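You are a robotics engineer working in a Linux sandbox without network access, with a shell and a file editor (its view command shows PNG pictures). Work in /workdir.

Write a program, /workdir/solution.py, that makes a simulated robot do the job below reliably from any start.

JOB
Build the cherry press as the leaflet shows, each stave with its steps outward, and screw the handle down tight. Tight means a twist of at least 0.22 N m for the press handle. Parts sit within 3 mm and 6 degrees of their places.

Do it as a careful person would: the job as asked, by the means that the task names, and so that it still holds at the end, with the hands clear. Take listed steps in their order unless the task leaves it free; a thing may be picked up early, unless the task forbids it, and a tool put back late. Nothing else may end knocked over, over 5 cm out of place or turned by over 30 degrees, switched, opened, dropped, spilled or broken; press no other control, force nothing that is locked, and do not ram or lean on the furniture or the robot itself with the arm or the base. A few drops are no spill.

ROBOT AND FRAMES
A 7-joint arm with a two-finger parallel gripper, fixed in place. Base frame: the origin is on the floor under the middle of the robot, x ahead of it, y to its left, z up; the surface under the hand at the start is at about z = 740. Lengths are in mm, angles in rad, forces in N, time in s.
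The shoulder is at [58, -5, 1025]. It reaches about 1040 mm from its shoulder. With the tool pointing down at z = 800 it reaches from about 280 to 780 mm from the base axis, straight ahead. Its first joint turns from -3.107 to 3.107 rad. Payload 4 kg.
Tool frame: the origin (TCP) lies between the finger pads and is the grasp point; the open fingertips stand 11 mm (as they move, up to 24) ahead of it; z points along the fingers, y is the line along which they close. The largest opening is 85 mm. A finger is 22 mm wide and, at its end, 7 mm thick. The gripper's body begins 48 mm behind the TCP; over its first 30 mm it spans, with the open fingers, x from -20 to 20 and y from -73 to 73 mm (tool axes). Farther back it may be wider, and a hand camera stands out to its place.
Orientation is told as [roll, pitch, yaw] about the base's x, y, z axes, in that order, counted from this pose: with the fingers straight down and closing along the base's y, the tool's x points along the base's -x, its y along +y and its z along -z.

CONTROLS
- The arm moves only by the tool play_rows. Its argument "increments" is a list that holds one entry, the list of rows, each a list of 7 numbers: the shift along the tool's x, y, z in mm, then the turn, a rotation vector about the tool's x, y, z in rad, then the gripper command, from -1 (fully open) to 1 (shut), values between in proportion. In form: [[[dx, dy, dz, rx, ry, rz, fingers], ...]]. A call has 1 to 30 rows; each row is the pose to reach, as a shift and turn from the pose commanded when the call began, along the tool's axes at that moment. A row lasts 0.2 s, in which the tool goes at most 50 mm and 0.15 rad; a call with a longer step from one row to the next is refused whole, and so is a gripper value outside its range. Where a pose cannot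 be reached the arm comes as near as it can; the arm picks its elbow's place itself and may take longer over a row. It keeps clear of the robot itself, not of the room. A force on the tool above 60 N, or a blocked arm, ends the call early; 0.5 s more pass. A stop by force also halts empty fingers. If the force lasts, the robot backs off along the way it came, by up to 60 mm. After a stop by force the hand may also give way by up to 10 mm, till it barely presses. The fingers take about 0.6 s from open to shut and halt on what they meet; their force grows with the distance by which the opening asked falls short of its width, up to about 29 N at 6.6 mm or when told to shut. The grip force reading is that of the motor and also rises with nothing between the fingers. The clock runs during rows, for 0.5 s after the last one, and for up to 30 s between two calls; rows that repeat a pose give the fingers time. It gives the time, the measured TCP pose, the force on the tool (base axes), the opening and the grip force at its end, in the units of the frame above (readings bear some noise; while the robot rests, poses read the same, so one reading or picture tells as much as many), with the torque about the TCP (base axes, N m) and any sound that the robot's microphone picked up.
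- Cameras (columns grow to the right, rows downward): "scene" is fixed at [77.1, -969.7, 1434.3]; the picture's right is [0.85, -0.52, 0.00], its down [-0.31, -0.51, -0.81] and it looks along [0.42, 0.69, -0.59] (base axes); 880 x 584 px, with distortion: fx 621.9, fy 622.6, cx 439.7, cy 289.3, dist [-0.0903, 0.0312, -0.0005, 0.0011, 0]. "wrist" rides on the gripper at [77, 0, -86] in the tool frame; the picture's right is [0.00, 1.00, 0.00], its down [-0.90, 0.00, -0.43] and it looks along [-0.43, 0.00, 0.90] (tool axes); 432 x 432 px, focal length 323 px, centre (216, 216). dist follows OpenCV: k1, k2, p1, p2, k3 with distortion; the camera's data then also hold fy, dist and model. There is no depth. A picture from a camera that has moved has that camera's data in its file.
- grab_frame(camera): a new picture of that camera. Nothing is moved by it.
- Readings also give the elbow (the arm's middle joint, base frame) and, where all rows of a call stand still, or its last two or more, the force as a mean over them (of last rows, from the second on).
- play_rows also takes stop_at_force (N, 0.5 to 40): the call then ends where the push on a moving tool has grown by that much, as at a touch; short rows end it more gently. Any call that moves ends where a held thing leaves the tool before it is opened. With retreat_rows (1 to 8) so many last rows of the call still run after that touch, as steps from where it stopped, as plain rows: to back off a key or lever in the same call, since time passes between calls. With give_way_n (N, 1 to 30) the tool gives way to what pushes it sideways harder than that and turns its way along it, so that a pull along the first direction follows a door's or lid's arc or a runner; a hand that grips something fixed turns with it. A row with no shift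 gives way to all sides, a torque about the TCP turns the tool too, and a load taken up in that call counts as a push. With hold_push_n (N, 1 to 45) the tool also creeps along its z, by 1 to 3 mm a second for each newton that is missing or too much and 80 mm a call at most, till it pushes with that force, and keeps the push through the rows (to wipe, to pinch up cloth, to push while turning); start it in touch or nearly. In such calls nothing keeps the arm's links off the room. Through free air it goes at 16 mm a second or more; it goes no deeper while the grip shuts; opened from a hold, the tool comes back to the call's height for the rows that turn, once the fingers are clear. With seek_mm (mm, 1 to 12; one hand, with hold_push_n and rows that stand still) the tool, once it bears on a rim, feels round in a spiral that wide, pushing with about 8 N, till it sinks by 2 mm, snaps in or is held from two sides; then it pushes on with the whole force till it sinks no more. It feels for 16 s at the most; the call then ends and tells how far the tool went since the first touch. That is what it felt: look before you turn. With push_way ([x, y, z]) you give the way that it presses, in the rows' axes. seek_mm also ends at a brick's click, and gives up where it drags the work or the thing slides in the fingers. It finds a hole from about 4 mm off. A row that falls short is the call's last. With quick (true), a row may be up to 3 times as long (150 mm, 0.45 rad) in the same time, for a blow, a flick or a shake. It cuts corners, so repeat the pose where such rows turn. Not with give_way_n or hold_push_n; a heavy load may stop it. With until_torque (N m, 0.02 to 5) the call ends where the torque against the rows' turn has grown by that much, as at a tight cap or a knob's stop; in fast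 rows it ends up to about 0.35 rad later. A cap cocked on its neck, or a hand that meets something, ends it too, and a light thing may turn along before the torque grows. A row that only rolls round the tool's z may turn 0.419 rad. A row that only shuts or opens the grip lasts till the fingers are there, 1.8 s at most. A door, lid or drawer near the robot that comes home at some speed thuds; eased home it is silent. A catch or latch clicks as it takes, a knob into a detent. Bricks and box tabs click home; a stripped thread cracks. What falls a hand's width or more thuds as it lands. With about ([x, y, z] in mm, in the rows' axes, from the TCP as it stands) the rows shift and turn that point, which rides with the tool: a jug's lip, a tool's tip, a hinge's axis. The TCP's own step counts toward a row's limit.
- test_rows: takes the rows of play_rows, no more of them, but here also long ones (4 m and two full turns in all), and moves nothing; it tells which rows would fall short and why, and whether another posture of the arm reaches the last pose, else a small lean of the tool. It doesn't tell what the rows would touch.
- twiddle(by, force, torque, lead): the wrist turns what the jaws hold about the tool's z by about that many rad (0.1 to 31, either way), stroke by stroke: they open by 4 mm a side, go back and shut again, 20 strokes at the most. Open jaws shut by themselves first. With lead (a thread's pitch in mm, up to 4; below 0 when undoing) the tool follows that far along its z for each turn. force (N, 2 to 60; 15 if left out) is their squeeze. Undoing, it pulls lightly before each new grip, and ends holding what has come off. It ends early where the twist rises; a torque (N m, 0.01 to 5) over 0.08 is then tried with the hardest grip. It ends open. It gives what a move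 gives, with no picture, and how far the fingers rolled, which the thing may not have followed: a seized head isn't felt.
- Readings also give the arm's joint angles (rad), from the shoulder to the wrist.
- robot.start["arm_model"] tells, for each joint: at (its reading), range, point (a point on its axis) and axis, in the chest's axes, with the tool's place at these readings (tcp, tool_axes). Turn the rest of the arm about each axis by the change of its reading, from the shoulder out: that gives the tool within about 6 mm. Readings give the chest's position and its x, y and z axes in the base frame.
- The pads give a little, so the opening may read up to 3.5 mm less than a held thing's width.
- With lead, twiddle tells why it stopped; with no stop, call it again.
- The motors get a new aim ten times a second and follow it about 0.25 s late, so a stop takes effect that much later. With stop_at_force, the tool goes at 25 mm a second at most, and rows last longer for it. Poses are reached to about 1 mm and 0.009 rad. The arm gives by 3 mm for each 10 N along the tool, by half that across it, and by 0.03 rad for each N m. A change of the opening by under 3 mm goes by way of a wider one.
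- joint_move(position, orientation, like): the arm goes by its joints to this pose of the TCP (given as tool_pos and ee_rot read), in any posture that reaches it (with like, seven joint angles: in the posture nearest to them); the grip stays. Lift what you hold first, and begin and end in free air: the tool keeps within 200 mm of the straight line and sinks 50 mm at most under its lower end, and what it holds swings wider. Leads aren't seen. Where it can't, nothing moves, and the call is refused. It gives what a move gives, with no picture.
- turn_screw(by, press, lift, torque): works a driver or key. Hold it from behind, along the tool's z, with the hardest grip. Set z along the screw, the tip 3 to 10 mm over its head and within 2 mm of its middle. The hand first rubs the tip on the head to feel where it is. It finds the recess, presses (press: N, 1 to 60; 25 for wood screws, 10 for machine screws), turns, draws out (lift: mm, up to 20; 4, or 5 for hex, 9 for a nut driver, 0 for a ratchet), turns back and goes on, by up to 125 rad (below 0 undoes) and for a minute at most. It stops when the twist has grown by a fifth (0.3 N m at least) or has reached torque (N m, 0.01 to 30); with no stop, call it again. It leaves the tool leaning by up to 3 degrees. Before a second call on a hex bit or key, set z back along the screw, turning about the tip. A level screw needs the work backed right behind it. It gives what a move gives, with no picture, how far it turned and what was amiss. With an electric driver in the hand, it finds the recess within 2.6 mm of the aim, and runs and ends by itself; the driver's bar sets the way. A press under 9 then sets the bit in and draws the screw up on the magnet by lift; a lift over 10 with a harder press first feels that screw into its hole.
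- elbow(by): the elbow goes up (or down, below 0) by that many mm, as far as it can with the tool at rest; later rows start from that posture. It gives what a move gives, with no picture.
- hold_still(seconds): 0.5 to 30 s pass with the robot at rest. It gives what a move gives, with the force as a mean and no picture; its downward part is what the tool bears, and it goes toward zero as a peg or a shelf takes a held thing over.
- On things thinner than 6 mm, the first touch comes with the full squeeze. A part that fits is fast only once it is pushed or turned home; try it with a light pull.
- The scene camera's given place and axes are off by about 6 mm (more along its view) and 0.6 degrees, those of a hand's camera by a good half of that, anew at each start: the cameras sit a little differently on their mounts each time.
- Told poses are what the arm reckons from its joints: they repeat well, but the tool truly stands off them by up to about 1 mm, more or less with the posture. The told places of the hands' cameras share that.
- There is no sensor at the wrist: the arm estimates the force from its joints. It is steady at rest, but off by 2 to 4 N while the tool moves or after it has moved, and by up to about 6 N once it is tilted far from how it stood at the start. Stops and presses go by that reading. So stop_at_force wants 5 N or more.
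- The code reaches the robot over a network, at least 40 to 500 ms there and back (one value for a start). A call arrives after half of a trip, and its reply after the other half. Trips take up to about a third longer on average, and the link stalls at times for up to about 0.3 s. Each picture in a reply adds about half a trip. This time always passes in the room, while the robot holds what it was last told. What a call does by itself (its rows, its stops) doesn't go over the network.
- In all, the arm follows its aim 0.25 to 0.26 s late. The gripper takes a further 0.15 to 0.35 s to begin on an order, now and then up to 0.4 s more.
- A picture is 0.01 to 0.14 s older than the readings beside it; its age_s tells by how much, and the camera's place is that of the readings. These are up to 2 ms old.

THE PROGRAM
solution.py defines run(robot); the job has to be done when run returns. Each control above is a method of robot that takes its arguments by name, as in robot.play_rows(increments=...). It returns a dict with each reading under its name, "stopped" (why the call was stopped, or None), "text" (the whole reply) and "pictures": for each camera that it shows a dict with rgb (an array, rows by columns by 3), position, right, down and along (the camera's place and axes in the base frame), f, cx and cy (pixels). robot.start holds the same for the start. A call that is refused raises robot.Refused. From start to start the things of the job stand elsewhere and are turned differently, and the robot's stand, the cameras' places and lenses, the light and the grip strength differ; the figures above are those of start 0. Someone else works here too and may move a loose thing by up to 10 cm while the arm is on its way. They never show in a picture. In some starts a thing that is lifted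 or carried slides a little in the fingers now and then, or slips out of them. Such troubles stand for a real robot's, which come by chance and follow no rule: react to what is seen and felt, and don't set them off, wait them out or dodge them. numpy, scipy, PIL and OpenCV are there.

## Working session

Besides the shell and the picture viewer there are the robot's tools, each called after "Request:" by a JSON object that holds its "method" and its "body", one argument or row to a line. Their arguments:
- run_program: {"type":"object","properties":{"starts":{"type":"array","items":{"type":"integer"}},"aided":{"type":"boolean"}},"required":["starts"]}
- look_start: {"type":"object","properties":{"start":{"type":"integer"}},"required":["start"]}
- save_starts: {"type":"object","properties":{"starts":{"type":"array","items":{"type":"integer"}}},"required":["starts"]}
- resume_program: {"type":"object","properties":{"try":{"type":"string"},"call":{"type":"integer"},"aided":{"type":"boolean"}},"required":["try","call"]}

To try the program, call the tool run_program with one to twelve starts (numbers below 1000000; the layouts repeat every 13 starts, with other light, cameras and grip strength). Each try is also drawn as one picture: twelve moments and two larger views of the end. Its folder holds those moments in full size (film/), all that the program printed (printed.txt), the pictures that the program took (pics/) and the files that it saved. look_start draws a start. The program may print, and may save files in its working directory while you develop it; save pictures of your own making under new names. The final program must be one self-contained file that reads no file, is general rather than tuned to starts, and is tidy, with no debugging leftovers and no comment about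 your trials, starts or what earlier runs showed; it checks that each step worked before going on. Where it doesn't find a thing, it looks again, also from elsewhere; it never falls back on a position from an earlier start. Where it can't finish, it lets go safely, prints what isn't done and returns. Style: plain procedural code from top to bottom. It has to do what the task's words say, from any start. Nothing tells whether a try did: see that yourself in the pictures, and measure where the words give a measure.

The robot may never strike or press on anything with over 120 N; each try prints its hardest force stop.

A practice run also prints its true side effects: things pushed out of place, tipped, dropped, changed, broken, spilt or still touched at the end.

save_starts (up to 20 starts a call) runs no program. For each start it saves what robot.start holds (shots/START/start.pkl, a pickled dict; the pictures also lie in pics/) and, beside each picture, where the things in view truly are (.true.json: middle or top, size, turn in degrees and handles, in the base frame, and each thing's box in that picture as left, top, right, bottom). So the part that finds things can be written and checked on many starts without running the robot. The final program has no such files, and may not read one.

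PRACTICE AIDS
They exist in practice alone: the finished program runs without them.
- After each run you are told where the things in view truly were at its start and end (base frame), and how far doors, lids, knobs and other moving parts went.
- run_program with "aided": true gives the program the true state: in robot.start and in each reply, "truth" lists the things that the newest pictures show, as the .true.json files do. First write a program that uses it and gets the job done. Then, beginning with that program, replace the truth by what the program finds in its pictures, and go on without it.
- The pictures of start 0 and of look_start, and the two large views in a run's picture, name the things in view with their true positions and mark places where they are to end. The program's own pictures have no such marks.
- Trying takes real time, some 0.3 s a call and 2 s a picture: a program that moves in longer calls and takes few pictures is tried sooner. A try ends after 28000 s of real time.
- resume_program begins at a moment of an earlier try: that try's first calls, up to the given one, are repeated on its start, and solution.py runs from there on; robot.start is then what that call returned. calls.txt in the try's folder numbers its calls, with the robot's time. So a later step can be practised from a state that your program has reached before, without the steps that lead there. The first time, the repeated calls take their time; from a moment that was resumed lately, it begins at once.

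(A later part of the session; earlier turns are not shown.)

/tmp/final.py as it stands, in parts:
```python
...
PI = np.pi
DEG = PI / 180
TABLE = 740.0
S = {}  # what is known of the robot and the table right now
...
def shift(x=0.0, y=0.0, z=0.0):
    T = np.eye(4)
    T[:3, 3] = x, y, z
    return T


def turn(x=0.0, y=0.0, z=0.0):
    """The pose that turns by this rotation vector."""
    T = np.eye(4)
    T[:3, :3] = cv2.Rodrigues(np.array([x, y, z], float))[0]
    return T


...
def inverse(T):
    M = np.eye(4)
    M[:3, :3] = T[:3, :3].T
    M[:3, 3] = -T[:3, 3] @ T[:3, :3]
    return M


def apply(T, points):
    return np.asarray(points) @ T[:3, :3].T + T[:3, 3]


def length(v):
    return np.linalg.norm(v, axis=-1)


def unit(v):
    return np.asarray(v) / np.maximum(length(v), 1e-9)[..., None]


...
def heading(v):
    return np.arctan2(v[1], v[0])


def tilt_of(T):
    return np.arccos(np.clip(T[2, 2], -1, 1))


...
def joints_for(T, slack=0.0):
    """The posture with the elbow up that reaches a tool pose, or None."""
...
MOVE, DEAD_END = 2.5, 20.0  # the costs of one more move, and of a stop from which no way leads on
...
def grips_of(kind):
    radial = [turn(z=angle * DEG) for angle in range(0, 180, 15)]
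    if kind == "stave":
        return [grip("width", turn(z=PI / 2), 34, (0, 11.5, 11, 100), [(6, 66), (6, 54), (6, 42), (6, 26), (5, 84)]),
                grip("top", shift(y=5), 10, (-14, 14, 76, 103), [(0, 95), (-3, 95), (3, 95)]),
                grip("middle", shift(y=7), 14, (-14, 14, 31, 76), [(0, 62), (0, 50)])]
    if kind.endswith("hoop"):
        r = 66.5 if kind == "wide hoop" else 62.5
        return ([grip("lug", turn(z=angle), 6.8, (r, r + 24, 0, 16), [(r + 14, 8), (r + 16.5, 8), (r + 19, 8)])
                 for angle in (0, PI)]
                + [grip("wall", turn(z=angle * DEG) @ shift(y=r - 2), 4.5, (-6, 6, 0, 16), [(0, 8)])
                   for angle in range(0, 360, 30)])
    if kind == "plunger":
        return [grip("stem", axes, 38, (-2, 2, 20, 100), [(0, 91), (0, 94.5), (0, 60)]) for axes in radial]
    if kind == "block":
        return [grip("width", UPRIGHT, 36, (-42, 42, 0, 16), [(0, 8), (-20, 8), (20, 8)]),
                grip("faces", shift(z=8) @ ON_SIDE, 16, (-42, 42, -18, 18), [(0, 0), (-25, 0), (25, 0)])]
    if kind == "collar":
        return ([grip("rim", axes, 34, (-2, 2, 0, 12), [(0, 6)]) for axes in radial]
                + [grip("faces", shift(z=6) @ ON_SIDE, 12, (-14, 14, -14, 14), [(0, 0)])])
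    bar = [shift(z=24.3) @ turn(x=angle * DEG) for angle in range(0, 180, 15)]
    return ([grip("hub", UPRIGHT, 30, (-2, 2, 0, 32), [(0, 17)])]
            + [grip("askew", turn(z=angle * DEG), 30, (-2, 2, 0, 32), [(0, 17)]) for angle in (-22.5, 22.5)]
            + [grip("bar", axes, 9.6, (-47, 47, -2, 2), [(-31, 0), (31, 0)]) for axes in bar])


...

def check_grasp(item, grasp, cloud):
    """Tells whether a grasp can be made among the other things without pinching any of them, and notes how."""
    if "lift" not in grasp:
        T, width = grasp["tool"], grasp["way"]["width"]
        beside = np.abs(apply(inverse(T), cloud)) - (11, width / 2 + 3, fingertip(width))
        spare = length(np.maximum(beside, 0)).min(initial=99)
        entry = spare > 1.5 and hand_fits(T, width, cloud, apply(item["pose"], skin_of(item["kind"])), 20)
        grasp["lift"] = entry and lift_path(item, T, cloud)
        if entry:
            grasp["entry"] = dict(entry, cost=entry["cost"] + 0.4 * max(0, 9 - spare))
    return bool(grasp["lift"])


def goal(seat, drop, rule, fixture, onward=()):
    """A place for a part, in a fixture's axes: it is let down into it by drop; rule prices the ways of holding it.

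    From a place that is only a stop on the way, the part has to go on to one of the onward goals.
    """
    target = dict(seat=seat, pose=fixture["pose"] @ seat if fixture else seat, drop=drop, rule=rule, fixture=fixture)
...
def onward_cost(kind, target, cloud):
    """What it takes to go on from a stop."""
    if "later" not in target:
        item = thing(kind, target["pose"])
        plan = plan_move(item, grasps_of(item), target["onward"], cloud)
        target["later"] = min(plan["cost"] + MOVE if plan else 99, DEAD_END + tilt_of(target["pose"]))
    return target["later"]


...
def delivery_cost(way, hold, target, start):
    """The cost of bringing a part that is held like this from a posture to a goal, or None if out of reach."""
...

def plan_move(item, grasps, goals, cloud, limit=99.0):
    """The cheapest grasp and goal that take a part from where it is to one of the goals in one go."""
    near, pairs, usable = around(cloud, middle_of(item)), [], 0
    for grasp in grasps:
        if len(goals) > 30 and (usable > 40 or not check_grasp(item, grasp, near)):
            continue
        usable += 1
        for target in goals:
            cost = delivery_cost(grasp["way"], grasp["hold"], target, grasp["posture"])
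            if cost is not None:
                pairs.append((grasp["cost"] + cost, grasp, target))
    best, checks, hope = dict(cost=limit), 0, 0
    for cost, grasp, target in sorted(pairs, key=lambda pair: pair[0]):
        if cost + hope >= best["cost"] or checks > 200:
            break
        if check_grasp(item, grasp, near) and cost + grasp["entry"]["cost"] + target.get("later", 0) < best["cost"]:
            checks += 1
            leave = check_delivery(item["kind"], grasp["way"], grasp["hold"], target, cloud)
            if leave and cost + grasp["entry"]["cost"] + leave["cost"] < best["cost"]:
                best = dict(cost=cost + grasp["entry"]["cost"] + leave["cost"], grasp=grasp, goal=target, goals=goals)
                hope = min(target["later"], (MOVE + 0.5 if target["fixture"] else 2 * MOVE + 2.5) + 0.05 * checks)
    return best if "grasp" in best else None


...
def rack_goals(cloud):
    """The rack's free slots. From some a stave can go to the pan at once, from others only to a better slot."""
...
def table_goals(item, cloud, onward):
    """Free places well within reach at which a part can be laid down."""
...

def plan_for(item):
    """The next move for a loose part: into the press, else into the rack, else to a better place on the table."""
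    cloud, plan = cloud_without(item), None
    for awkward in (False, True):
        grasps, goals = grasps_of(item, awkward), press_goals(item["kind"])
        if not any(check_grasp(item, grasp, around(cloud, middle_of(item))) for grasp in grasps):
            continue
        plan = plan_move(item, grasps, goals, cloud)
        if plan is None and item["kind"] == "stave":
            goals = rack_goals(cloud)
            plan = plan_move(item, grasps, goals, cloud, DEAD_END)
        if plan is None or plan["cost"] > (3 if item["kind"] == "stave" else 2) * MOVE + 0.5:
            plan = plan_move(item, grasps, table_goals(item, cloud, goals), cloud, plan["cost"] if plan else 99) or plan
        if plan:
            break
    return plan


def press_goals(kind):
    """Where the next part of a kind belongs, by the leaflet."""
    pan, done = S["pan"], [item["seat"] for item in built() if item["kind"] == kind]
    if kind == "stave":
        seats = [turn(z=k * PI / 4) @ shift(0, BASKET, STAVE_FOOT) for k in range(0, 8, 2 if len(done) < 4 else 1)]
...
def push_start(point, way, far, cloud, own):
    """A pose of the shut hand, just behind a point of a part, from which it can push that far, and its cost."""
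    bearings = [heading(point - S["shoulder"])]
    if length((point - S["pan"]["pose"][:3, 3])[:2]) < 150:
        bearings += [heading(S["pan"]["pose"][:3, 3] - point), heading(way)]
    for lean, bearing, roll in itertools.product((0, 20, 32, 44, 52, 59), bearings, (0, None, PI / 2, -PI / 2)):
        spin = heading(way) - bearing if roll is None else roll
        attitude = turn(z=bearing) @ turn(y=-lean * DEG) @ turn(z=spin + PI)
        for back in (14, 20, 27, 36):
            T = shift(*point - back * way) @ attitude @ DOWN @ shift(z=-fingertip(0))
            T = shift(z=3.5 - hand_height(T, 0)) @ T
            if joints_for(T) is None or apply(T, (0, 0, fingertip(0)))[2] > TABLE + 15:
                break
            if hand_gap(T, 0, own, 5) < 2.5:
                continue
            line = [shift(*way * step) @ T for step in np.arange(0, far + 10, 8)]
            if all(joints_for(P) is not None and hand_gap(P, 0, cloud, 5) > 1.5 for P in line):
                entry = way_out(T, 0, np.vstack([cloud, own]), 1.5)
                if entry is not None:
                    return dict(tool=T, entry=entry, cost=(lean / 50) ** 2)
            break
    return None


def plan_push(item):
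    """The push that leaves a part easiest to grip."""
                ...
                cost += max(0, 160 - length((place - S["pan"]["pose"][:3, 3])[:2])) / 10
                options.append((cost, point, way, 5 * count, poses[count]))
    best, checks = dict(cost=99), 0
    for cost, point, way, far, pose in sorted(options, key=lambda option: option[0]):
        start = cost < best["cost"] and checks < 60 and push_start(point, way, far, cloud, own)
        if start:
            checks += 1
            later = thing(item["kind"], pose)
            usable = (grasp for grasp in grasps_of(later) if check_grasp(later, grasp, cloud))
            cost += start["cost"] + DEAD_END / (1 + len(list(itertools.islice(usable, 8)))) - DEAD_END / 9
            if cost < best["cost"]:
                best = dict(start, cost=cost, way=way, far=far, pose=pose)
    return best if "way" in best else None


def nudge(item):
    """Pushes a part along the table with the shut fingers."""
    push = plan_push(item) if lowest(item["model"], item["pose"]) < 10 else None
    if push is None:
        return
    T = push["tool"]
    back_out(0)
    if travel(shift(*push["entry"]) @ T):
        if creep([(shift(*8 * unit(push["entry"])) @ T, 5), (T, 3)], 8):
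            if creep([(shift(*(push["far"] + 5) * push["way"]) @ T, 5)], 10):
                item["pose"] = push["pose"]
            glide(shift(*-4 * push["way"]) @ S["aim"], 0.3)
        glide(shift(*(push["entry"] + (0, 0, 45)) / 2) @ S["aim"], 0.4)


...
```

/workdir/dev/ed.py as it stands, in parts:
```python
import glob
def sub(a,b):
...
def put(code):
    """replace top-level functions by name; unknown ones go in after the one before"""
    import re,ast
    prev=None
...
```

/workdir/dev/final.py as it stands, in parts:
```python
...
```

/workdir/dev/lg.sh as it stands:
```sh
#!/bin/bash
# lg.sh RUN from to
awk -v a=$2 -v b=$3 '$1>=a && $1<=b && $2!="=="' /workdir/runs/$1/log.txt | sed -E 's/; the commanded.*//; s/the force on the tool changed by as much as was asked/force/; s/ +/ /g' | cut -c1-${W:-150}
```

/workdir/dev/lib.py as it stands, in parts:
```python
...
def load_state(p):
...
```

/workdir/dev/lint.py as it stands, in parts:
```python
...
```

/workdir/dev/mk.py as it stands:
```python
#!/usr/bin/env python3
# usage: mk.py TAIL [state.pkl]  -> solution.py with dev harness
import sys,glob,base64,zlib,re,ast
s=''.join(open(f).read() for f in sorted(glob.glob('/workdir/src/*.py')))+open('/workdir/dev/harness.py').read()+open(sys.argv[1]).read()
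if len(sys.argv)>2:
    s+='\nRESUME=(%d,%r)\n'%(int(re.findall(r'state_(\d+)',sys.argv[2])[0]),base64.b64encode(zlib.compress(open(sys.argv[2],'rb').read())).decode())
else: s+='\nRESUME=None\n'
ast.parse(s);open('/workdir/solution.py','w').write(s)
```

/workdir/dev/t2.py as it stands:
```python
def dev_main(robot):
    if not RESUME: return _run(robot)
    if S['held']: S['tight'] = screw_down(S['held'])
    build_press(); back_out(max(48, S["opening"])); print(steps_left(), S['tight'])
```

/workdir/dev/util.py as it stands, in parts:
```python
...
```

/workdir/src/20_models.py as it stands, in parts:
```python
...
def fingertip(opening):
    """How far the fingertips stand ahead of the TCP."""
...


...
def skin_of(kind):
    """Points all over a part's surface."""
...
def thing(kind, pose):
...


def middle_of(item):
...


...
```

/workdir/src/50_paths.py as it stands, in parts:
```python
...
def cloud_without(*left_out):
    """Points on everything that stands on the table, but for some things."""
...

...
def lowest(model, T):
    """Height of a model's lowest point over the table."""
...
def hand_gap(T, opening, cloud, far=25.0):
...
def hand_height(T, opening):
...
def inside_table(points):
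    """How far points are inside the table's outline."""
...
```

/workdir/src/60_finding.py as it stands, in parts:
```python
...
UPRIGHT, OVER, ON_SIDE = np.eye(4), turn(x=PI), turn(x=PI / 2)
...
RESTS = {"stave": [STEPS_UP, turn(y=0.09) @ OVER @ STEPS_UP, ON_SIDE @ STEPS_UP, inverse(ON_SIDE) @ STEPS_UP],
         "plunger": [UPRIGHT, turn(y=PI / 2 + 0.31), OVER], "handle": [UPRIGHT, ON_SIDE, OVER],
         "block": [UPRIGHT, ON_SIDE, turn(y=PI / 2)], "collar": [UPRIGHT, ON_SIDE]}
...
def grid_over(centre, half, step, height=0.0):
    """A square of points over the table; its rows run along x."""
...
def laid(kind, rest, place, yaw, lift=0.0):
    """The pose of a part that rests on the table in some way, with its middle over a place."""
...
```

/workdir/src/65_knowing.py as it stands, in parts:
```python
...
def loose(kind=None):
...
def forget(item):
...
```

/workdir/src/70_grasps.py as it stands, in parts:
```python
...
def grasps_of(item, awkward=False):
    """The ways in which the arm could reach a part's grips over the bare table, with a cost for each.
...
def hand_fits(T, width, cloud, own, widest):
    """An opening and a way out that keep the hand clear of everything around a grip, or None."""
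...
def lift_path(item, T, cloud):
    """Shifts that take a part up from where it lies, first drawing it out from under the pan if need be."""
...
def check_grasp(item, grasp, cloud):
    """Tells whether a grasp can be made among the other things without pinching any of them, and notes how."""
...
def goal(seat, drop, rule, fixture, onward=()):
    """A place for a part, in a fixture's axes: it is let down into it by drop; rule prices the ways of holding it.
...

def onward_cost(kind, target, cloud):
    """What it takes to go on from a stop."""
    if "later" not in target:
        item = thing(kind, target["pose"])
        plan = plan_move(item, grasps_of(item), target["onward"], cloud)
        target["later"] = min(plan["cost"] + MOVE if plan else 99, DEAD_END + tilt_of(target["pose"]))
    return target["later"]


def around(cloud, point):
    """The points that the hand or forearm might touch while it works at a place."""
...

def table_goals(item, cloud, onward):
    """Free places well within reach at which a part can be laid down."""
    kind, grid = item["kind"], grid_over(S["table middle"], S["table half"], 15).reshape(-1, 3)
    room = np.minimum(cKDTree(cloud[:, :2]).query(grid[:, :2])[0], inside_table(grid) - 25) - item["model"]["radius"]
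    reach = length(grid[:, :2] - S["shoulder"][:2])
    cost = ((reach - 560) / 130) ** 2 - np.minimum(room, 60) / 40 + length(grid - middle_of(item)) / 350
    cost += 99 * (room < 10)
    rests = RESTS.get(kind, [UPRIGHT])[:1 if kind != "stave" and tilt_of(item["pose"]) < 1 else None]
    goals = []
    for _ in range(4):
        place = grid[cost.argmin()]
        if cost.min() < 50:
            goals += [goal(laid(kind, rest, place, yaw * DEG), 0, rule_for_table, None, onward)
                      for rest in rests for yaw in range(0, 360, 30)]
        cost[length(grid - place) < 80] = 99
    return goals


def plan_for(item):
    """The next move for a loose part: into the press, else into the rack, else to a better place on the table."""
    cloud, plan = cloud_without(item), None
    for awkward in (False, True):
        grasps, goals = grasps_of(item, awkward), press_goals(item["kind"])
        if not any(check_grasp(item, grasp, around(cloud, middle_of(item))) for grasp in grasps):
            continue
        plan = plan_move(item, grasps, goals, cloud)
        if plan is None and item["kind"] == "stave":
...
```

View /workdir/v/a.png

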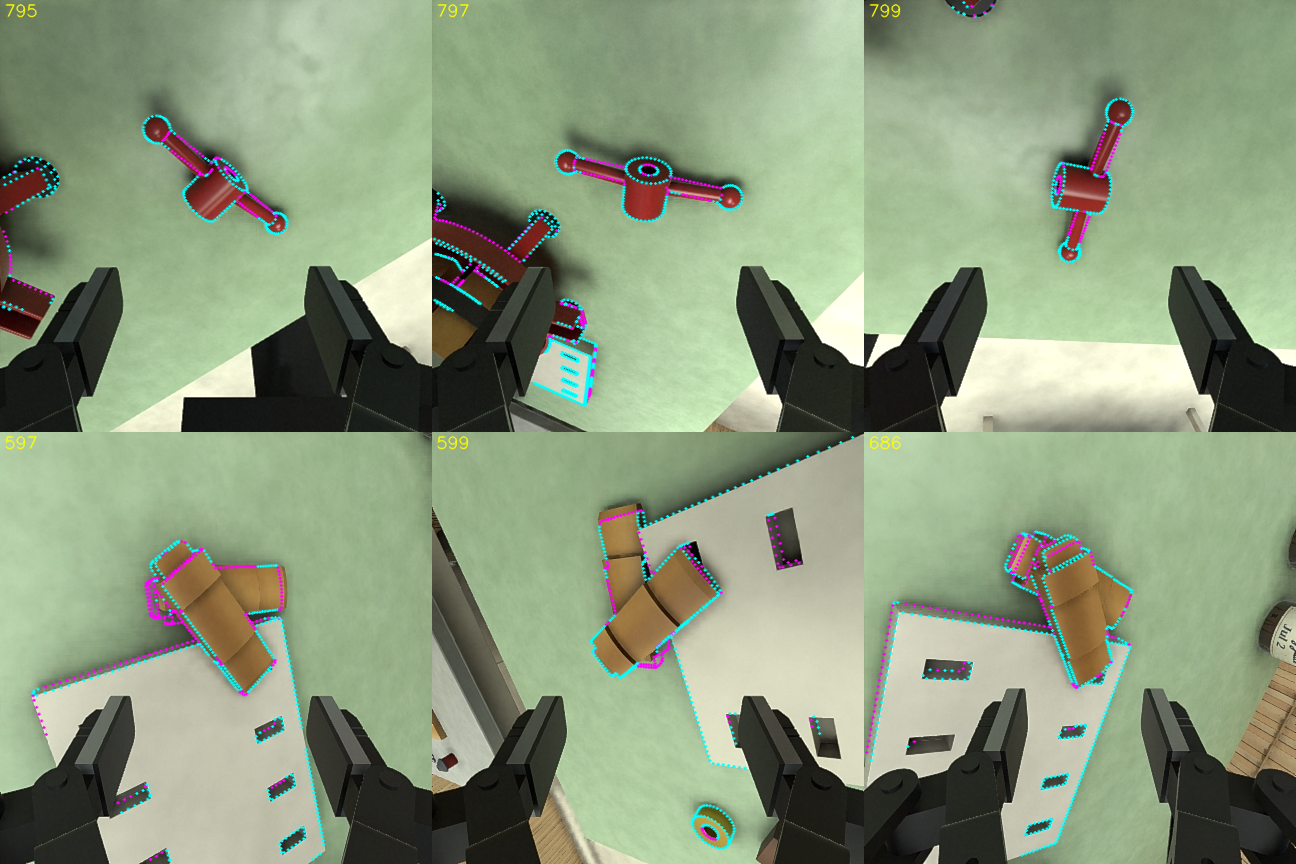

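```bash
cd /workdir && export OMP_NUM_THREADS=1 && cat > /tmp/d.py <<'EOF'
exec(open('/workdir/dev/lib.py').read())
np.set_printoptions(precision=2,suppress=True,linewidth=150)
from collections import Counter
load_state('runs/018_start140/state_0599.pkl')
it=max(loose('stave'),key=lambda i:middle_of(i)[2]);cl=around(cloud_without(it),middle_of(it));print(lowest(it['model'],it['pose']),it['pose'])
own=apply(it['pose'],skin_of('stave'))
for aw in(False,True):
    G=grasps_of(it,aw);print(aw,len(G))
    for g in G[:14]:
        T,w=g['tool'],g['way']['width']
        beside=np.abs(apply(inverse(T),cl))-(11,w/2+3,fingertip(w));spare=length(np.maximum(beside,0)).min()
        print(g['way']['name'],'%.1f'%g['cost'],'lean %.0f'%(np.arccos(-T[2,2])/DEG),apply(inverse(it['pose']),apply(T,(0,0,fingertip(w)))),'spare %.1f own %.1f gap %.1f h %.1f'%(spare,hand_gap(T,w+2,own,5),hand_gap(T,w,cl,5),hand_height(T,w)),bool(hand_fits(T,w,cl,own,20)),bool(lift_path(it,T,cl)))
load_state('runs/018_start138/state_0793.pkl')
it=loose('handle')[0];cloud=cloud_without(it);cl=around(cloud,middle_of(it));own=apply(it['pose'],skin_of('handle'))
for aw in(False,True):
    G=grasps_of(it,aw);print(aw,len(G),Counter((g['way']['name'],round(abs(np.arcsin(g['tool'][2,1])/DEG)),check_grasp(it,g,cl)) for g in G))
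EOF
python3 /tmp/d.py
```

```text
18.51031508173685 [[  0.95   0.    -0.32 919.27]
 [ -0.32  -0.    -0.95 179.52]
 [ -0.     1.    -0.   758.46]
 [  0.     0.     0.     1.  ]]
False 0
True 0
False 220 Counter({('bar', 1, True): 41, ('bar', 16, True): 40, ('bar', 31, True): 35, ('bar', 44, False): 24, ('bar', 46, True): 19, ('bar', 29, False): 17, ('bar', 29, True): 16, ('bar', 14, True): 10, ('bar', 44, True): 8, ('bar', 14, False): 4, ('bar', 1, False): 3, ('bar', 16, False): 2, ('bar', 31, False): 1})
True 1526 Counter({('bar', 44, False): 219, ('bar', 1, False): 213, ('bar', 16, False): 189, ('bar', 29, False): 170, ('bar', 31, False): 140, ('bar', 16, True): 105, ('bar', 46, False): 94, ('bar', 14, False): 88, ('bar', 31, True): 88, ('bar', 1, True): 85, ('bar', 29, True): 52, ('bar', 46, True): 40, ('bar', 14, True): 24, ('bar', 44, True): 19})
```

```bash
cd /workdir && export OMP_NUM_THREADS=1 && cat > /tmp/e.py <<'EOF'
exec(open('/workdir/dev/ed.py').read())
sub('''def plan_move(item, grasps, goals, cloud, limit=99.0):
    """The cheapest grasp and goal that take a part from where it is to one of the goals in one go."""
    near, pairs, usable = around(cloud, middle_of(item)), [], 0
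    for grasp in grasps:
        if len(goals) > 30 and (usable > 40 or not check_grasp(item, grasp, near)):
            continue
        usable += 1
        for target in goals:
            cost = delivery_cost(grasp["way"], grasp["hold"], target, grasp["posture"])
            if cost is not None:
                pairs.append((grasp["cost"] + cost, grasp, target))
''','''def plan_move(item, grasps, goals, cloud, limit=99.0):
    """The cheapest grasp and goal that take a part from where it is to one of the goals in one go."""
    near, pairs = around(cloud, middle_of(item)), []
    for grasp, target in itertools.product(grasps, goals):
        cost = delivery_cost(grasp["way"], grasp["hold"], target, grasp["posture"])
        if cost is not None:
            pairs.append((grasp["cost"] + cost, grasp, target))
''')
put('''def check_grasp(item, grasp, cloud):
    """Tells whether a grasp can be made among the other things without pinching any of them, and notes how."""
    if "lift" not in grasp:
        T, width = grasp["tool"], grasp["way"]["width"]
        beside = np.abs(apply(inverse(T), cloud)) - (11, width / 2 + 3, fingertip(width))
        spare = length(np.maximum(beside, 0)).min(initial=99)
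        entry = spare > 1.5 and hand_fits(T, width, cloud, apply(item["pose"], skin_of(item["kind"])), 20)
        grasp["lift"] = entry and lift_path(item, T, cloud)
        if entry:
            grasp["entry"] = dict(entry, cost=entry["cost"] + 0.4 * max(0, 9 - spare))
    return bool(grasp["lift"])


def usable(item, grasps, cloud, most):
    """The first of some grasps that can be made, so many at the most."""
    near = around(cloud, middle_of(item))
    return list(itertools.islice((grasp for grasp in grasps if check_grasp(item, grasp, near)), most))
''')
put('''def plan_for(item):
    """The next move for a loose part: into the press, else into the rack, else to a better place on the table.

    More grasps, and then the awkward ones, are tried as long as no way on from there is in sight.
    """
    cloud, best, stave = cloud_without(item), None, item["kind"] == "stave"
    for awkward, most in ((False, 40), (False, 300), (True, 60)):
        grasps, goals = grasps_of(item, awkward), press_goals(item["kind"])
        if not usable(item, grasps, cloud, 1):
            continue
        plan = plan_move(item, grasps, goals, cloud)
        if plan is None and stave:
            goals = rack_goals(cloud)
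            plan = plan_move(item, grasps, goals, cloud, DEAD_END)
        if plan is None or plan["cost"] > (3 if stave else 2) * MOVE + 0.5:
            plan, stops = plan or best, table_goals(item, cloud, goals)
            plan = plan_move(item, usable(item, grasps, cloud, most), stops, cloud, plan["cost"] if plan else 99) or plan
        best = plan
        if best and best["cost"] < DEAD_END:
            break
    return best
''')
sub('DEAD_END + tilt_of(target["pose"]))','DEAD_END + 4 * tilt_of(target["pose"]))')
sub('[(0, 8), (-20, 8), (20, 8)]),','[(0, 8), (-20, 8), (20, 8), (-33, 8), (33, 8)]),')
sub('''            usable = (grasp for grasp in grasps_of(later) if check_grasp(later, grasp, cloud))
            cost += start["cost"] + DEAD_END / (1 + len(list(itertools.islice(usable, 8)))) - DEAD_END / 9''',
'''            cost += start["cost"] + DEAD_END / (1 + len(usable(later, grasps_of(later), cloud, 8))) - DEAD_END / 9''')
sub('''    bearings = [heading(point - S["shoulder"])]
''','''    floor = max(0, own[length((own - point)[:, :2]) < 14, 2].min() - TABLE - 4)
    bearings = [heading(point - S["shoulder"])]
''')
sub('''            T = shift(z=3.5 - hand_height(T, 0)) @ T
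            if joints_for(T) is None or apply(T, (0, 0, fingertip(0)))[2] > TABLE + 15:''',
'''            T = shift(z=floor + 3.5 - hand_height(T, 0)) @ T
            if joints_for(T) is None or apply(T, (0, 0, fingertip(0)))[2] > TABLE + floor + 15:''')
sub('''    floor = max(0, own[length((own - point)[:, :2]) < 14, 2].min() - TABLE - 4)
''','''    floor = max(TABLE, own[:, 2].min(), own[np.argsort(length((own - point)[:, :2]))[:60], 2].min() - 6) - TABLE
''')
sub('''plan_push(item) if lowest(item["model"], item["pose"]) < 10 else None''','''plan_push(item) if lowest(item["model"], item["pose"]) < 70 else None''')
sub('''"""Pushes a part along the table with the shut fingers."""''','''"""Pushes a part along whatever it lies on, with the shut fingers."""''')
EOF
python3 /tmp/e.py; python3 dev/final.py /tmp/final.py && python3 dev/lint.py /tmp/final.py | grep -v rule_; (V=1 python3 dev/dry.py runs/018_start138/state_0793.pkl | grep -v "^hold\|^down\|^pregr\|^fixt" | cut -c1-200) & (V=1 python3 dev/dry.py runs/018_start140/state_0599.pkl | grep "plan stave\|push\|pkl" | cut -c1-250); wait
```

```text
unused {'run'}
long lines 0
plan handle[558. 166. 755.] (None, 'bar', np.float64(5.037448548730352))
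plan handle[644.  85. 756.] ('pan', 'hub', np.float64(0.2607603950894843))
state_0793.pkl 0 OK 10s ha>T ha>P
plan stave[902. 129. 767.] None
push (np.float64(3.565999141239274), array([-1.,  0.,  0.]), 100)
plan stave[807. 161. 767.] ('rack', 'width', np.float64(7.840990806826149))
plan stave[813. 159. 801.] ('pan', 'top', np.float64(0.9853307300054591))
plan stave[930. 124. 749.] None
push (np.float64(5.137521943037091), array([-0.,  1.,  0.]), 70)
plan stave[903. 165. 749.] (None, 'width', np.float64(14.096911561231913))
plan stave[492. -12. 749.] ('rack', 'width', np.float64(9.67324298533565))
plan stave[778. 124. 801.] ('rack', 'middle', np.float64(5.080050653767439))
plan stave[707.  53. 801.] ('pan', 'top', np.float64(2.1453052835958184))
state_0599.pkl 0 OK 37s st>none[902. 129.] [push 4] ok st>none[930. 124.] [push 5] st>T14 st>R10 ok wi>P na>P pl>P bl>P bl>P co>P ha>P
```

```bash
cd /workdir && export OMP_NUM_THREADS=1 && python3 dev/mk.py dev/t2.py runs/018_start138/state_0793.pkl; sed -n '790,799p' runs/018_start138/calls.txt | cut -c1-100; grep -c refused runs/018_start138/log.txt; python3 - <<'EOF'
import pickle
for r,n in(('018_start138',793),('018_start140',599)):
    c=pickle.load(open('runs/%s/calls.pkl'%r,'rb'))
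    print([(x[0],x[1],x[3].get('clock')) for x in c[n-3:n+1]])
EOF
sed -n '600,610p' runs/018_start140/calls.txt | cut -c1-100
(for s in 11 12; do for l in lay/L*.pkl; do echo $l $s; done; done | nohup xargs -P2 -n2 timeout 700 python3 dev/dry.py > /tmp/dry2.txt 2>&1 &)
```

```text
790 1592.2 s joint_move
791 1592.6 s grab_frame
792 1596.7 s joint_move
793 1597.0 s grab_frame
794 1604.8 s joint_move
795 1605.2 s grab_frame
796 1608.0 s joint_move
797 1608.3 s grab_frame
798 1614.8 s joint_move
799 1615.2 s grab_frame
2
[(791, 'grab_frame', None), (792, 'joint_move', 1596.7), (793, 'grab_frame', None), (794, 'joint_move', 1604.8)]
[(597, 'grab_frame', None), (598, 'joint_move', 1099.4), (599, 'grab_frame', None), (600, 'joint_move', 1102.3)]
600 1102.3 s joint_move
601 1102.4 s grab_frame
602 1105.8 s joint_move
603 1105.9 s grab_frame
604 1107.6 s play_rows
605 1107.7 s grab_frame
606 1111.3 s joint_move
607 1111.5 s grab_frame
608 1115.1 s joint_move
609 1115.2 s grab_frame
610 1119.2 s joint_move
```

Request:
{"method": "resume_program", "body": {
  "try": "018_start138",
  "call": 793,
  "aided": true
}}

```text
start 138: the program ran to its end; ended at 1915 s after 134 calls; force stops 0; side effects: none; picture: runs/019_start138/film.png
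truly, at the start (base frame, mm): cherry press pan middle [535.0, 380.0, 844.0], turned -34.0 degrees; oak stave middle [196.0, 370.0, 749.0], turned 104.0 degrees; oak stave middle [272.0, 286.0, 749.0], turned 66.0 degrees; oak stave middle [431.0, 250.0, 749.0], turned 97.0 degrees; oak stave middle [476.0, 200.0, 749.0], turned -65.0 degrees; oak stave middle [217.0, 487.0, 749.0], turned 49.0 degrees; oak stave middle [433.0, 709.0, 749.0], turned 169.0 degrees; oak stave middle [345.0, 256.0, 749.0], turned 150.0 degrees; oak stave middle [164.0, 627.0, 749.0], turned 95.0 degrees; wide hoop middle [781.0, -33.0, 748.0], turned 30.0 degrees; narrow hoop middle [725.0, 239.0, 748.0], turned -41.0 degrees; pressing plunger middle [962.0, 73.0, 790.0], turned 43.0 degrees; spacer block middle [318.0, 334.0, 748.0], turned 104.0 degrees; spacer block middle [135.0, 444.0, 748.0], turned 76.0 degrees; thrust collar middle [572.0, 121.0, 746.0], turned 32.0 degrees; press handle middle [546.0, 180.0, 756.0], turned 46.0 degrees
truly, at the end (base frame, mm): cherry press pan middle [535.0, 380.0, 844.0], turned -34.0 degrees; oak stave middle [496.0, 424.0, 844.0], turned 55.0 degrees; oak stave middle [487.0, 381.0, 844.0], turned 101.0 degrees; oak stave middle [575.0, 438.0, 845.0], turned -34.0 degrees; oak stave middle [511.0, 344.0, 845.0], turned 146.0 degrees; oak stave middle [590.0, 359.0, 844.0], turned -124.0 degrees; oak stave middle [533.0, 447.0, 844.0], turned 11.0 degrees; oak stave middle [554.0, 335.0, 844.0], turned -169.0 degrees; oak stave middle [599.0, 402.0, 844.0], turned -79.0 degrees; wide hoop middle [542.0, 391.0, 830.0], turned -34.0 degrees; narrow hoop middle [543.0, 391.0, 875.0], turned -35.0 degrees; pressing plunger middle [543.0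, 391.0, 840.0], turned 119.0 degrees; spacer block middle [543.0, 391.0, 914.0], turned 56.0 degrees; spacer block middle [543.0, 391.0, 898.0], turned -34.0 degrees; thrust collar middle [543.0, 391.0, 928.0], turned 45.0 degrees; press handle middle [543.0, 392.0, 950.0], turned 84.0 degrees
[] True
calls 927 real 1008 cpu 12
```

```bash
cd /workdir && export OMP_NUM_THREADS=1 && bash dev/lg.sh 019_start138 793 850 | head -24; python3 dev/mk.py dev/t2.py runs/018_start140/state_0599.pkl
```

```text
798 again handle e0.16 at[556. 169. 760.] d[ 5. -5.9 4. ] tilt 115/0 handle e0.75 at[551. 174. 756.] d[ 0.3 -1. 0. ] tilt 0/0
798 plan handle e0.75 at[551. 174. 756.] d[ 0.3 -1. 0. ] tilt 0/0 (pan hub 0.207)
801 pregrasp 0.843 0.706 [-0.1 1.1 -0. ]
805 hold 0.741 [-0.1 -0. -0. ] [-0. -0.4 0. ] 30.8
809 hold 0.726 [-0.3 0. 0.3] [-0.2 -0.2 -0. ] 30.8
809 fixture 0.88 [ 0.5 -0.3 0.5] [0.2 0.1 0. ]
811 down -1.5 [0. 0.7 0.1] [-1.3, 0.7, 2.8] [-0.05, -0.26, -0.01]
812 hold 0.684 [ 0.6 -0.2 -0.1] [ 0.5 -0.3 0.1] 30.8
813 turn True [ 0.2 1.2 235.9] [4.0, 1.4, 2.6] 0 30.8
818 handle handle e0.77 at[543. 392. 959.] d[-0.1 -0.5 0.4] tilt 1/0 [ 0.2 0.3 203.4] 0
821 turn True [ 0.3 1. 235.9] [0.9, -0.7, 0.3] 0.155 30.8
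826 handle handle e0.77 at[543. 392. 959.] d[-0.2 0.1 0.1] tilt 1/0 [ -0.2 0.7 203.1] 0
829 turn True [ 0.4 1. 235.2] [1.9, 0.2, 1.6] -0.07 30.8
834 handle handle e0.75 at[543. 392. 958.] d[-0.3 -0.2 -0.1] tilt 1/0 [ 0. 0.7 201.8] 0
837 turn True [ 0.3 0.7 234.2] [-0.9, -1.7, 0.8] 0.085 30.8
842 handle handle e0.76 at[543. 391. 956.] d[ 0. -0.6 -0.9] tilt 1/0 [ 0.1 -0.1 200.1] 0
845 turn True [ 0.3 0.7 232.5] [0.7, -1.0, 2.3] 0.13 30.8
850 handle handle e0.74 at[543. 392. 957.] d[-0.4 0.3 0.8] tilt 1/0 [ -0.1 1.3 200.7] 0
```

Request:
{"method": "resume_program", "body": {
  "try": "018_start140",
  "call": 599,
  "aided": true
}}

```text
start 140: the program ran to its end; ended at 2156 s after 574 calls; force stops 0; side effects: none; picture: runs/020_start140/film.png
truly, at the start (base frame, mm): cherry press pan middle [628.0, -110.0, 844.0], turned -49.0 degrees; oak stave middle [932.0, 115.0, 749.0], turned 36.0 degrees; oak stave middle [902.0, -88.0, 749.0], turned 125.0 degrees; oak stave middle [741.0, -224.0, 749.0], turned 133.0 degrees; oak stave middle [942.0, 197.0, 749.0], turned 25.0 degrees; oak stave middle [566.0, 181.0, 749.0], turned -139.0 degrees; oak stave middle [510.0, 130.0, 749.0], turned 15.0 degrees; oak stave middle [639.0, 136.0, 749.0], turned 135.0 degrees; oak stave middle [435.0, -8.0, 749.0], turned 81.0 degrees; wide hoop middle [316.0, -209.0, 748.0], turned 51.0 degrees; narrow hoop middle [503.0, -315.0, 748.0], turned -68.0 degrees; pressing plunger middle [412.0, -479.0, 790.0], turned 147.0 degrees; spacer block middle [589.0, 60.0, 748.0], turned 23.0 degrees; spacer block middle [703.0, 233.0, 748.0], turned 11.0 degrees; thrust collar middle [776.0, 277.0, 746.0], turned -145.0 degrees; press handle middle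 [158.0, -418.0, 756.0], turned -11.0 degrees
truly, at the end (base frame, mm): cherry press pan middle [628.0, -110.0, 844.0], turned -49.0 degrees; oak stave middle [642.0, -45.0, 844.0], turned -4.0 degrees; oak stave middle [681.0, -64.0, 845.0], turned -49.0 degrees; oak stave middle [581.0, -98.0, 844.0], turned 86.0 degrees; oak stave middle [635.0, -158.0, 844.0], turned 176.0 degrees; oak stave middle [595.0, -139.0, 845.0], turned 132.0 degrees; oak stave middle [600.0, -59.0, 844.0], turned 42.0 degrees; oak stave middle [695.0, -105.0, 844.0], turned -94.0 degrees; oak stave middle [676.0, -144.0, 844.0], turned -139.0 degrees; wide hoop middle [638.0, -101.0, 830.0], turned 131.0 degrees; narrow hoop middle [637.0, -102.0, 875.0], turned -49.0 degrees; pressing plunger middle [638.0, -101.0, 840.0], turned -166.0 degrees; spacer block middle [638.0, -102.0, 898.0], turned -49.0 degrees; spacer block middle [639.0, -102.0, 914.0], turned 41.0 degrees; thrust collar middle [639.0, -101.0, 928.0], turned -175.0 degrees; press handle middle [639.0, -101.0, 950.0], turned 36.0 degrees
[] True
calls 1172 real 1198 cpu 98
```

```bash
cd /workdir && bash dev/lg.sh 020_start140 599 800 | grep -v "hold\|fixture\|down\|pregrasp\| rack 0\|force" | head -24; awk '{print $1,$2,$3,$4}' /tmp/dry2.txt | tr '\n' ';'; grep FAIL /tmp/dry2.txt; cat dev/t3.py
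```

```text
604 again stave e0.09 at[901. 131. 769.] d[-24. 0.5 20.2] tilt 90/90 stave e0.73 at[862. 211. 754.] d[-0.6 -2.1 -4.8] tilt 106/100
606 plan stave e0.80 at[864. 212. 759.] d[ 0.6 -1.2 0.1] tilt 101/100 None
606 push (3.54 [0.9 0.4 0. ] 20)
619 again stave e0.35 at[874. 218. 761.] d[4. 5.6 4.3] tilt 104/98 stave e0.86 at[870. 210. 757.] d[-0. -1.5 0.1] tilt 98/98
619 plan stave e0.86 at[870. 210. 757.] d[-0. -1.5 0.1] tilt 98/98 None
619 push (3.72 [0.9 0.4 0. ] 20)
632 again stave e0.38 at[882. 217. 755.] d[ 6.2 7. -1.5] tilt 82/98 stave e0.85 at[876. 208. 757.] d[-0.2 -1.6 0.8] tilt 98/98
632 plan stave e0.85 at[876. 208. 757.] d[-0.2 -1.6 0.8] tilt 98/98 None
632 push (3.77 [1. 0.3 0. ] 20)
645 again stave e0.52 at[882. 210. 747.] d[-0.8 -2.1 -2. ] tilt 95/90 stave e0.89 at[884. 210. 749.] d[ 0.5 -1.7 -0.2] tilt 90/90
645 plan stave e0.89 at[884. 210. 749.] d[ 0.5 -1.7 -0.2] tilt 90/90 (None width 9.65)
659 slid (6 0.008) 0.602 0.847 378 440
659 slid (0.7 0.2) 0.847 0.929 440 458
674 plan stave e0.90 at[ 357. -360. 749.] d[-0.6 -1.8 -0.3] tilt 90/90 (rack width 5.4)
695 plan stave e0.80 at[813. 159. 801.] d[ 0.4 -1.2 0.8] tilt 0/0 (pan top 0.986)
705 refused it found no way there; nothing moved
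719 left stave e0.54 at[ 635. -159. 844.] d[-0.1 -1.3 -1. ] tilt 0/0 [ 0.3 0.1 -0.8] [-0.3 0.3 -0.1] True
727 plan stave e0.88 at[925. 128. 750.] d[ 0.2 -1.9 0.6] tilt 90/90 None
727 push (5.26 [-0.1 1. 0. ] 70)
740 again stave e0.07 at[890. 169. 747.] d[-4.8 -8.5 -2. ] tilt 95/90 stave e0.91 at[895. 175. 750.] d[-0.2 -1.6 0.6] tilt 90/90
740 plan stave e0.91 at[895. 175. 750.] d[-0.2 -1.6 0.6] tilt 90/90 None
740 push (3.23 [-0.7 0.7 0. ] 70)
753 plan stave e0.91 at[853. 227. 749.] d[ 0.1 -1.3 0.3] tilt 90/90 None
753 push (2.2 [-0.4 -0.9 0. ] 20)
L1.pkl 11 OK 96s;L0.pkl 11 FAIL handle;L10.pkl 11 OK 103s;L11.pkl 11 OK 51s;L12.pkl 11 OK 59s;L2.pkl 11 OK 72s;L3.pkl 11 OK 75s;L4.pkl 11 OK 84s;L5.pkl 11 OK 73s;L7.pkl 11 OK 72s;L6.pkl 11 FAIL handle;L9.pkl 11 OK 74s;L8.pkl 11 FAIL handle;L0.pkl 12 OK 57s;L1.pkl 12 FAIL handle;L10.pkl 12 FAIL handle;L12.pkl 12 OK 71s;L2.pkl 12 OK 71s;L11.pkl 12 FAIL handle;L4.pkl 12 OK 60s;L3.pkl 12 FAIL collar;L5.pkl 12 FAIL stave;L6.pkl 12 OK 75s;L7.pkl 12 FAIL handle;L8.pkl 12 FAIL handle;L9.pkl 12 FAIL collar;L0.pkl 11 FAIL handle 162s st>P st>P ok ok ok st>T ok st>T ok st>none[886. 122.] [push 2] ok wi>P na>P pl>P bl>T bl>P bl>P co>P ha>T34 ha>T33 ha>T33 ha>T33 ha>T33 ha>T33 ha>T33 ha>T33 ha>T33 ha>T33 ha>T33 [survey] [survey] [survey]
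L6.pkl 11 FAIL handle 230s st>T st>P st>T ok ok ok st>T ok st>T ok st>none[393. 446.] [push 26] st>none[377. 844.] [push 22] st>T15 ok st>none[352. 813.] [push 3] st>T9 ok wi>T wi>P na>P pl>P bl>T9 bl>P bl>P co>P ha>T33 ha>T33 ha>T33 ha>T33 ha>T33 ha>T33 ha>T33 ha>T33 ha>T33 ha>T33 ha>T33 [survey] [survey] [survey]
L8.pkl 11 FAIL handle 215s st>T st>P ok ok st>T8 ok st>T10 ok ok ok st>none[384. 727.] [push 1] ok wi>P na>P pl>P bl>T bl>P bl>T bl>P co>P ha>T33 ha>T33 ha>T33 ha>T33 ha>T33 ha>T33 ha>T33 ha>T33 ha>T33 ha>T33 ha>T33 [survey] [survey] [survey]
L1.pkl 12 FAIL handle 241s ok ok ok st>T12 st>R9 ok st>none[884. 300.] [push 21] st>R8 st>P st>none[766. 549.] [push 22] st>none[607. 251.] [push 0] st>none[874. 315.] [push 21] st>none[753. 534.] [push 3] st>T9 ok st>T15 st>R ok st>none[874. 297.] [push 12] st>T12 st>R ok wi>P na>P pl>P bl>T bl>P bl>P co>P ha>T33 ha>T33 ha>T33 ha>T33 ha>T33 ha>T33 ha>T33
L10.pkl 12 FAIL handle 251s ok st>P st>T10 ok st>T10 st>R ok ok ok st>T8 ok st>none[958. 170.] [push 5] st>T15 st>R10 ok wi>P na>P pl>P bl>P bl>T bl>P co>P ha>T33 ha>T33 ha>T33 ha>T33 ha>T33 ha>T33 ha>T33 ha>T33 ha>T33 ha>T33 ha>T33 [survey] [survey] [survey]
L11.pkl 12 FAIL handle 216s st>P st>T9 ok st>T8 ok st>T9 ok st>T ok ok ok st>T ok wi>P na>T na>P pl>P bl>T8 bl>P bl>P co>P ha>T33 ha>T33 ha>T33 ha>T33 ha>T33 ha>T33 ha>T33 ha>T33 ha>T33 ha>T33 ha>T33 [survey] [survey] [survey]
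L3.pkl 12 FAIL collar 193s ok ok ok ok st>T ok ok st>T ok st>T ok wi>T wi>P na>T na>P pl>P bl>P bl>P co>T27 co>T26 co>T26 co>T26 co>T26 co>T26 co>T26 co>T26 co>T26 co>T26 co>T26 [survey] [survey] [survey]
L5.pkl 12 FAIL stave 112s st>T st>P ok st>T8 ok ok st>T ok ok ok st>none[ 434. -353.] [push None] st>none[ 434. -353.] [push None] st>none[ 434. -353.] [push None] st>none[ 434. -353.] [push None] st>none[ 434. -353.] [push None] st>none[ 434. -353.] [push None] st>none[ 434. -353.] [push None] st>none[ 434. -353.] [push None] st>none[ 434. -353.] [push 
L7.pkl 12 FAIL handle 169s st>T st>P st>T ok ok ok st>T ok ok ok ok wi>P na>P pl>P bl>P bl>P co>P ha>T33 ha>T33 ha>T33 ha>T33 ha>T33 ha>T33 ha>T33 ha>T33 ha>T33 ha>T33 ha>T33 [survey] [survey] [survey]
L8.pkl 12 FAIL handle 187s st>T st>P ok st>T9 ok st>T8 ok ok ok st>R8 st>P ok wi>P na>P pl>P bl>P bl>P co>P ha>T33 ha>T33 ha>T33 ha>T33 ha>T33 ha>T33 ha>T33 ha>T33 ha>T33 ha>T33 ha>T33 [survey] [survey] [survey]
L9.pkl 12 FAIL collar 213s st>T ok ok st>T9 ok st>T11 ok ok ok st>none[227. 857.] [push 4] ok st>R11 st>P wi>P na>P pl>P bl>T bl>P bl>P co>T26 co>T26 co>T26 co>T26 co>T26 co>T26 co>T26 co>T26 co>T26 co>T26 co>T26 [survey] [survey] [survey]
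def dev_main(robot):
    ax=np.array([578.0,-175.8,0]);S['aim']=S['tool']
    tr=lambda:[(t['centre'][2],t['yaw']) for t in D['truth'] if 'handle' in t['name']]+[t['yaw'] for t in D['truth'] if t['name'].split()[-1] in('pan','block','collar')]
    for k in range(26):
        play([about(ax,turn(z=-a))@S['aim'] for a in (0.04,0.08,0.12,0.12)])
        report('tight',round(heading(S['tool'][:,0])/DEG,1),S['reply']['moment'][2],S['opening'],tr(),S['reply']['text'].split('chest axes')[1].split(']]')[1])
        if S['reply']['moment'][2]>2: break
    play([S['tool']]);set_fingers(50);glide(shift(z=60)@S['aim']);snapshot()
```

```bash
cd /workdir && export OMP_NUM_THREADS=1 && cat > /tmp/d.py <<'EOF'
exec(open('/workdir/dev/lib.py').read())
np.set_printoptions(precision=2,suppress=True,linewidth=150)
from collections import Counter
load_state('runs/018_start138/state_0793.pkl')
h=loose('handle')[0];forget(h)
cloud=cloud_without()
for kind,rest in(('handle',OVER),('collar',ON_SIDE)):
  it=thing(kind,laid(kind,rest,(550,100),0.7));cl=around(cloud,middle_of(it))
  for aw in(False,True):
    G=grasps_of(it,aw);print(kind,aw,len(G),sorted(Counter((g['way']['name'],round(abs(np.arcsin(g['tool'][2,1])/DEG))) for g in G if check_grasp(it,g,cl)).items()))
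    for tl in(0,15,25,35):
      dest=turn(x=PI/2+tl*DEG) if kind=='handle' else turn(x=tl*DEG)
      goals=[goal(laid(kind,dest,(560,0),y*DEG),0,rule_for_table,None) for y in range(0,360,30)]
      p=plan_move(it,usable(it,G,cloud,400),goals,cloud)
      print('  ',tl,p and (round(p['cost'],1),p['grasp']['way']['name'],round(np.arccos(-p['grasp']['tool'][2,2])/DEG),round(np.arccos(-(p['goal']['pose']@inverse(p['grasp']['hold']))[2,2])/DEG)))
EOF
python3 /tmp/d.py
```

```text
handle False 157 [(('askew', 0), 33), (('bar', 0), 26), (('bar', 15), 36), (('bar', 30), 8), (('hub', 0), 19)]
   0 None
   15 (np.float64(1.8), 'bar', 30, 45)
   25 (np.float64(1.5), 'bar', 30, 35)
   35 (np.float64(1.1), 'bar', 18, 41)
handle True 970 [(('askew', 0), 178), (('bar', 0), 54), (('bar', 15), 96), (('bar', 30), 20), (('hub', 0), 101)]
   0 None
   15 (np.float64(3.8), 'bar', 30, 45)
   25 (np.float64(3.5), 'bar', 30, 35)
   35 (np.float64(2.9), 'askew', 25, 49)
collar False 129 [(('faces', 0), 19), (('rim', 0), 28), (('rim', 15), 43), (('rim', 30), 34)]
   0 None
   15 (np.float64(1.8), 'rim', 60, 15)
   25 (np.float64(0.5), 'rim', 32, 33)
   35 (np.float64(0.4), 'rim', 32, 23)
collar True 529 [(('faces', 0), 327), (('rim', 0), 54), (('rim', 15), 86), (('rim', 30), 50)]
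   0 None
   15 (np.float64(2.9), 'rim', 50, 25)
   25 (np.float64(2.5), 'rim', 32, 33)
   35 (np.float64(2.4), 'rim', 32, 23)
```

```bash
cd /workdir && export OMP_NUM_THREADS=1 && cat > /tmp/e.py <<'EOF'
exec(open('/workdir/dev/ed.py').read())
put('''def onward_cost(kind, target, cloud):
    """What it takes to go on from a stop."""
    if "later" not in target and "tips into" in target:
        target["later"] = 1.5 + onward_cost(kind, target["tips into"], cloud)
    if "later" not in target:
        item = thing(kind, target["pose"])
        plan = plan_move(item, grasps_of(item), target["onward"], cloud)
        target["later"] = min(plan["cost"] + MOVE if plan else 99, DEAD_END + 4 * tilt_of(target["pose"]))
    return target["later"]
''')
put('''def table_goals(item, cloud, onward):
    """Free places well within reach at which a part can be laid down.

    A part that has fallen over may also be set on an edge, from which it tips the rest of the way by itself.
    """
    kind, grid = item["kind"], grid_over(S["table middle"], S["table half"], 15).reshape(-1, 3)
    room = np.minimum(cKDTree(cloud[:, :2]).query(grid[:, :2])[0], inside_table(grid) - 25) - item["model"]["radius"]
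    reach = length(grid[:, :2] - S["shoulder"][:2])
    cost = ((reach - 560) / 130) ** 2 - np.minimum(room, 60) / 40 + length(grid - middle_of(item)) / 350
    cost += 99 * (room < 10)
    fallen = kind != "stave" and tilt_of(item["pose"]) > 1
    rests = RESTS.get(kind, [UPRIGHT])[:None if fallen or kind == "stave" else 1]
    goals = []
    for _ in range(4):
        place = grid[cost.argmin()]
        if cost.min() > 50:
            break
        for rest, yaw in itertools.product(rests, np.arange(0, 360, 30) * DEG):
            goals.append(goal(laid(kind, rest, place, yaw), 0, rule_for_table, None, onward))
            axis = np.cross(item["pose"][2, :3], rest[2, :3])
            if fallen and length(axis) > 0.7 and tilt_of(rest) < tilt_of(item["pose"]) - 0.7:
                on_edge = laid(kind, rest @ turn(*0.38 * unit(axis)), place, yaw)
                goals.append(goal(on_edge, 0, rule_for_table, None, onward) | {"tips into": goals[-1]})
        cost[length(grid - place) < 80] = 99
    return goals
''')
EOF
python3 /tmp/e.py; cat > /tmp/d2.py <<'EOF'
_la=laid
for it in loose('stave'): it['seat']=press_goals('stave')[0]['seat'];it['pose']=S['pan']['pose']@it['seat']
EOF
cp /tmp/d2.py dev/dry2.py; for a in "L0 1" "L1 2" "L3 3" "L4 4" "L8 5" "L9 6" "L10 7" "L12 8"; do set -- $a; echo lay/$1.pkl $2; done | UP=0 timeout 550 xargs -P2 -n2 python3 dev/dry.py; rm dev/dry2.py
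```

```text
L1.pkl 2 OK 70s wi>P na>T na>P pl>T28 pl>T9 pl>P bl>P bl>T9 bl>P co>T co>P ha>T ha>P
L0.pkl 1 FAIL plunger 225s wi>P na>T na>P pl>T34 pl>T34 pl>T34 pl>T34 pl>T34 pl>T34 pl>T34 pl>T34 pl>T34 pl>T34 pl>T34 [survey] [survey] [survey]
L3.pkl 3 FAIL plunger 211s wi>P na>T na>P pl>T28 pl>T28 pl>T28 pl>T28 pl>T28 pl>T28 pl>T28 pl>T28 pl>T28 pl>T28 pl>T28 [survey] [survey] [survey]
L4.pkl 4 OK 83s wi>P na>P pl>T29 pl>T pl>P bl>T bl>P bl>P co>P ha>P
L8.pkl 5 OK 43s wi>P na>P pl>P bl>T9 bl>P bl>P co>P ha>T29 ha>T27 ha>T ha>T ha>P
L9.pkl 6 OK 126s wi>P na>P pl>T28 pl>T28 pl>T28 pl>T8 pl>P bl>T26 bl>T bl>P bl>T9 bl>P co>T26 co>T co>P ha>T ha>P
L10.pkl 7 OK 122s wi>T wi>P na>T na>P pl>T32 pl>T28 pl>T28 pl>T pl>P bl>T bl>P bl>T bl>P co>P ha>P
```

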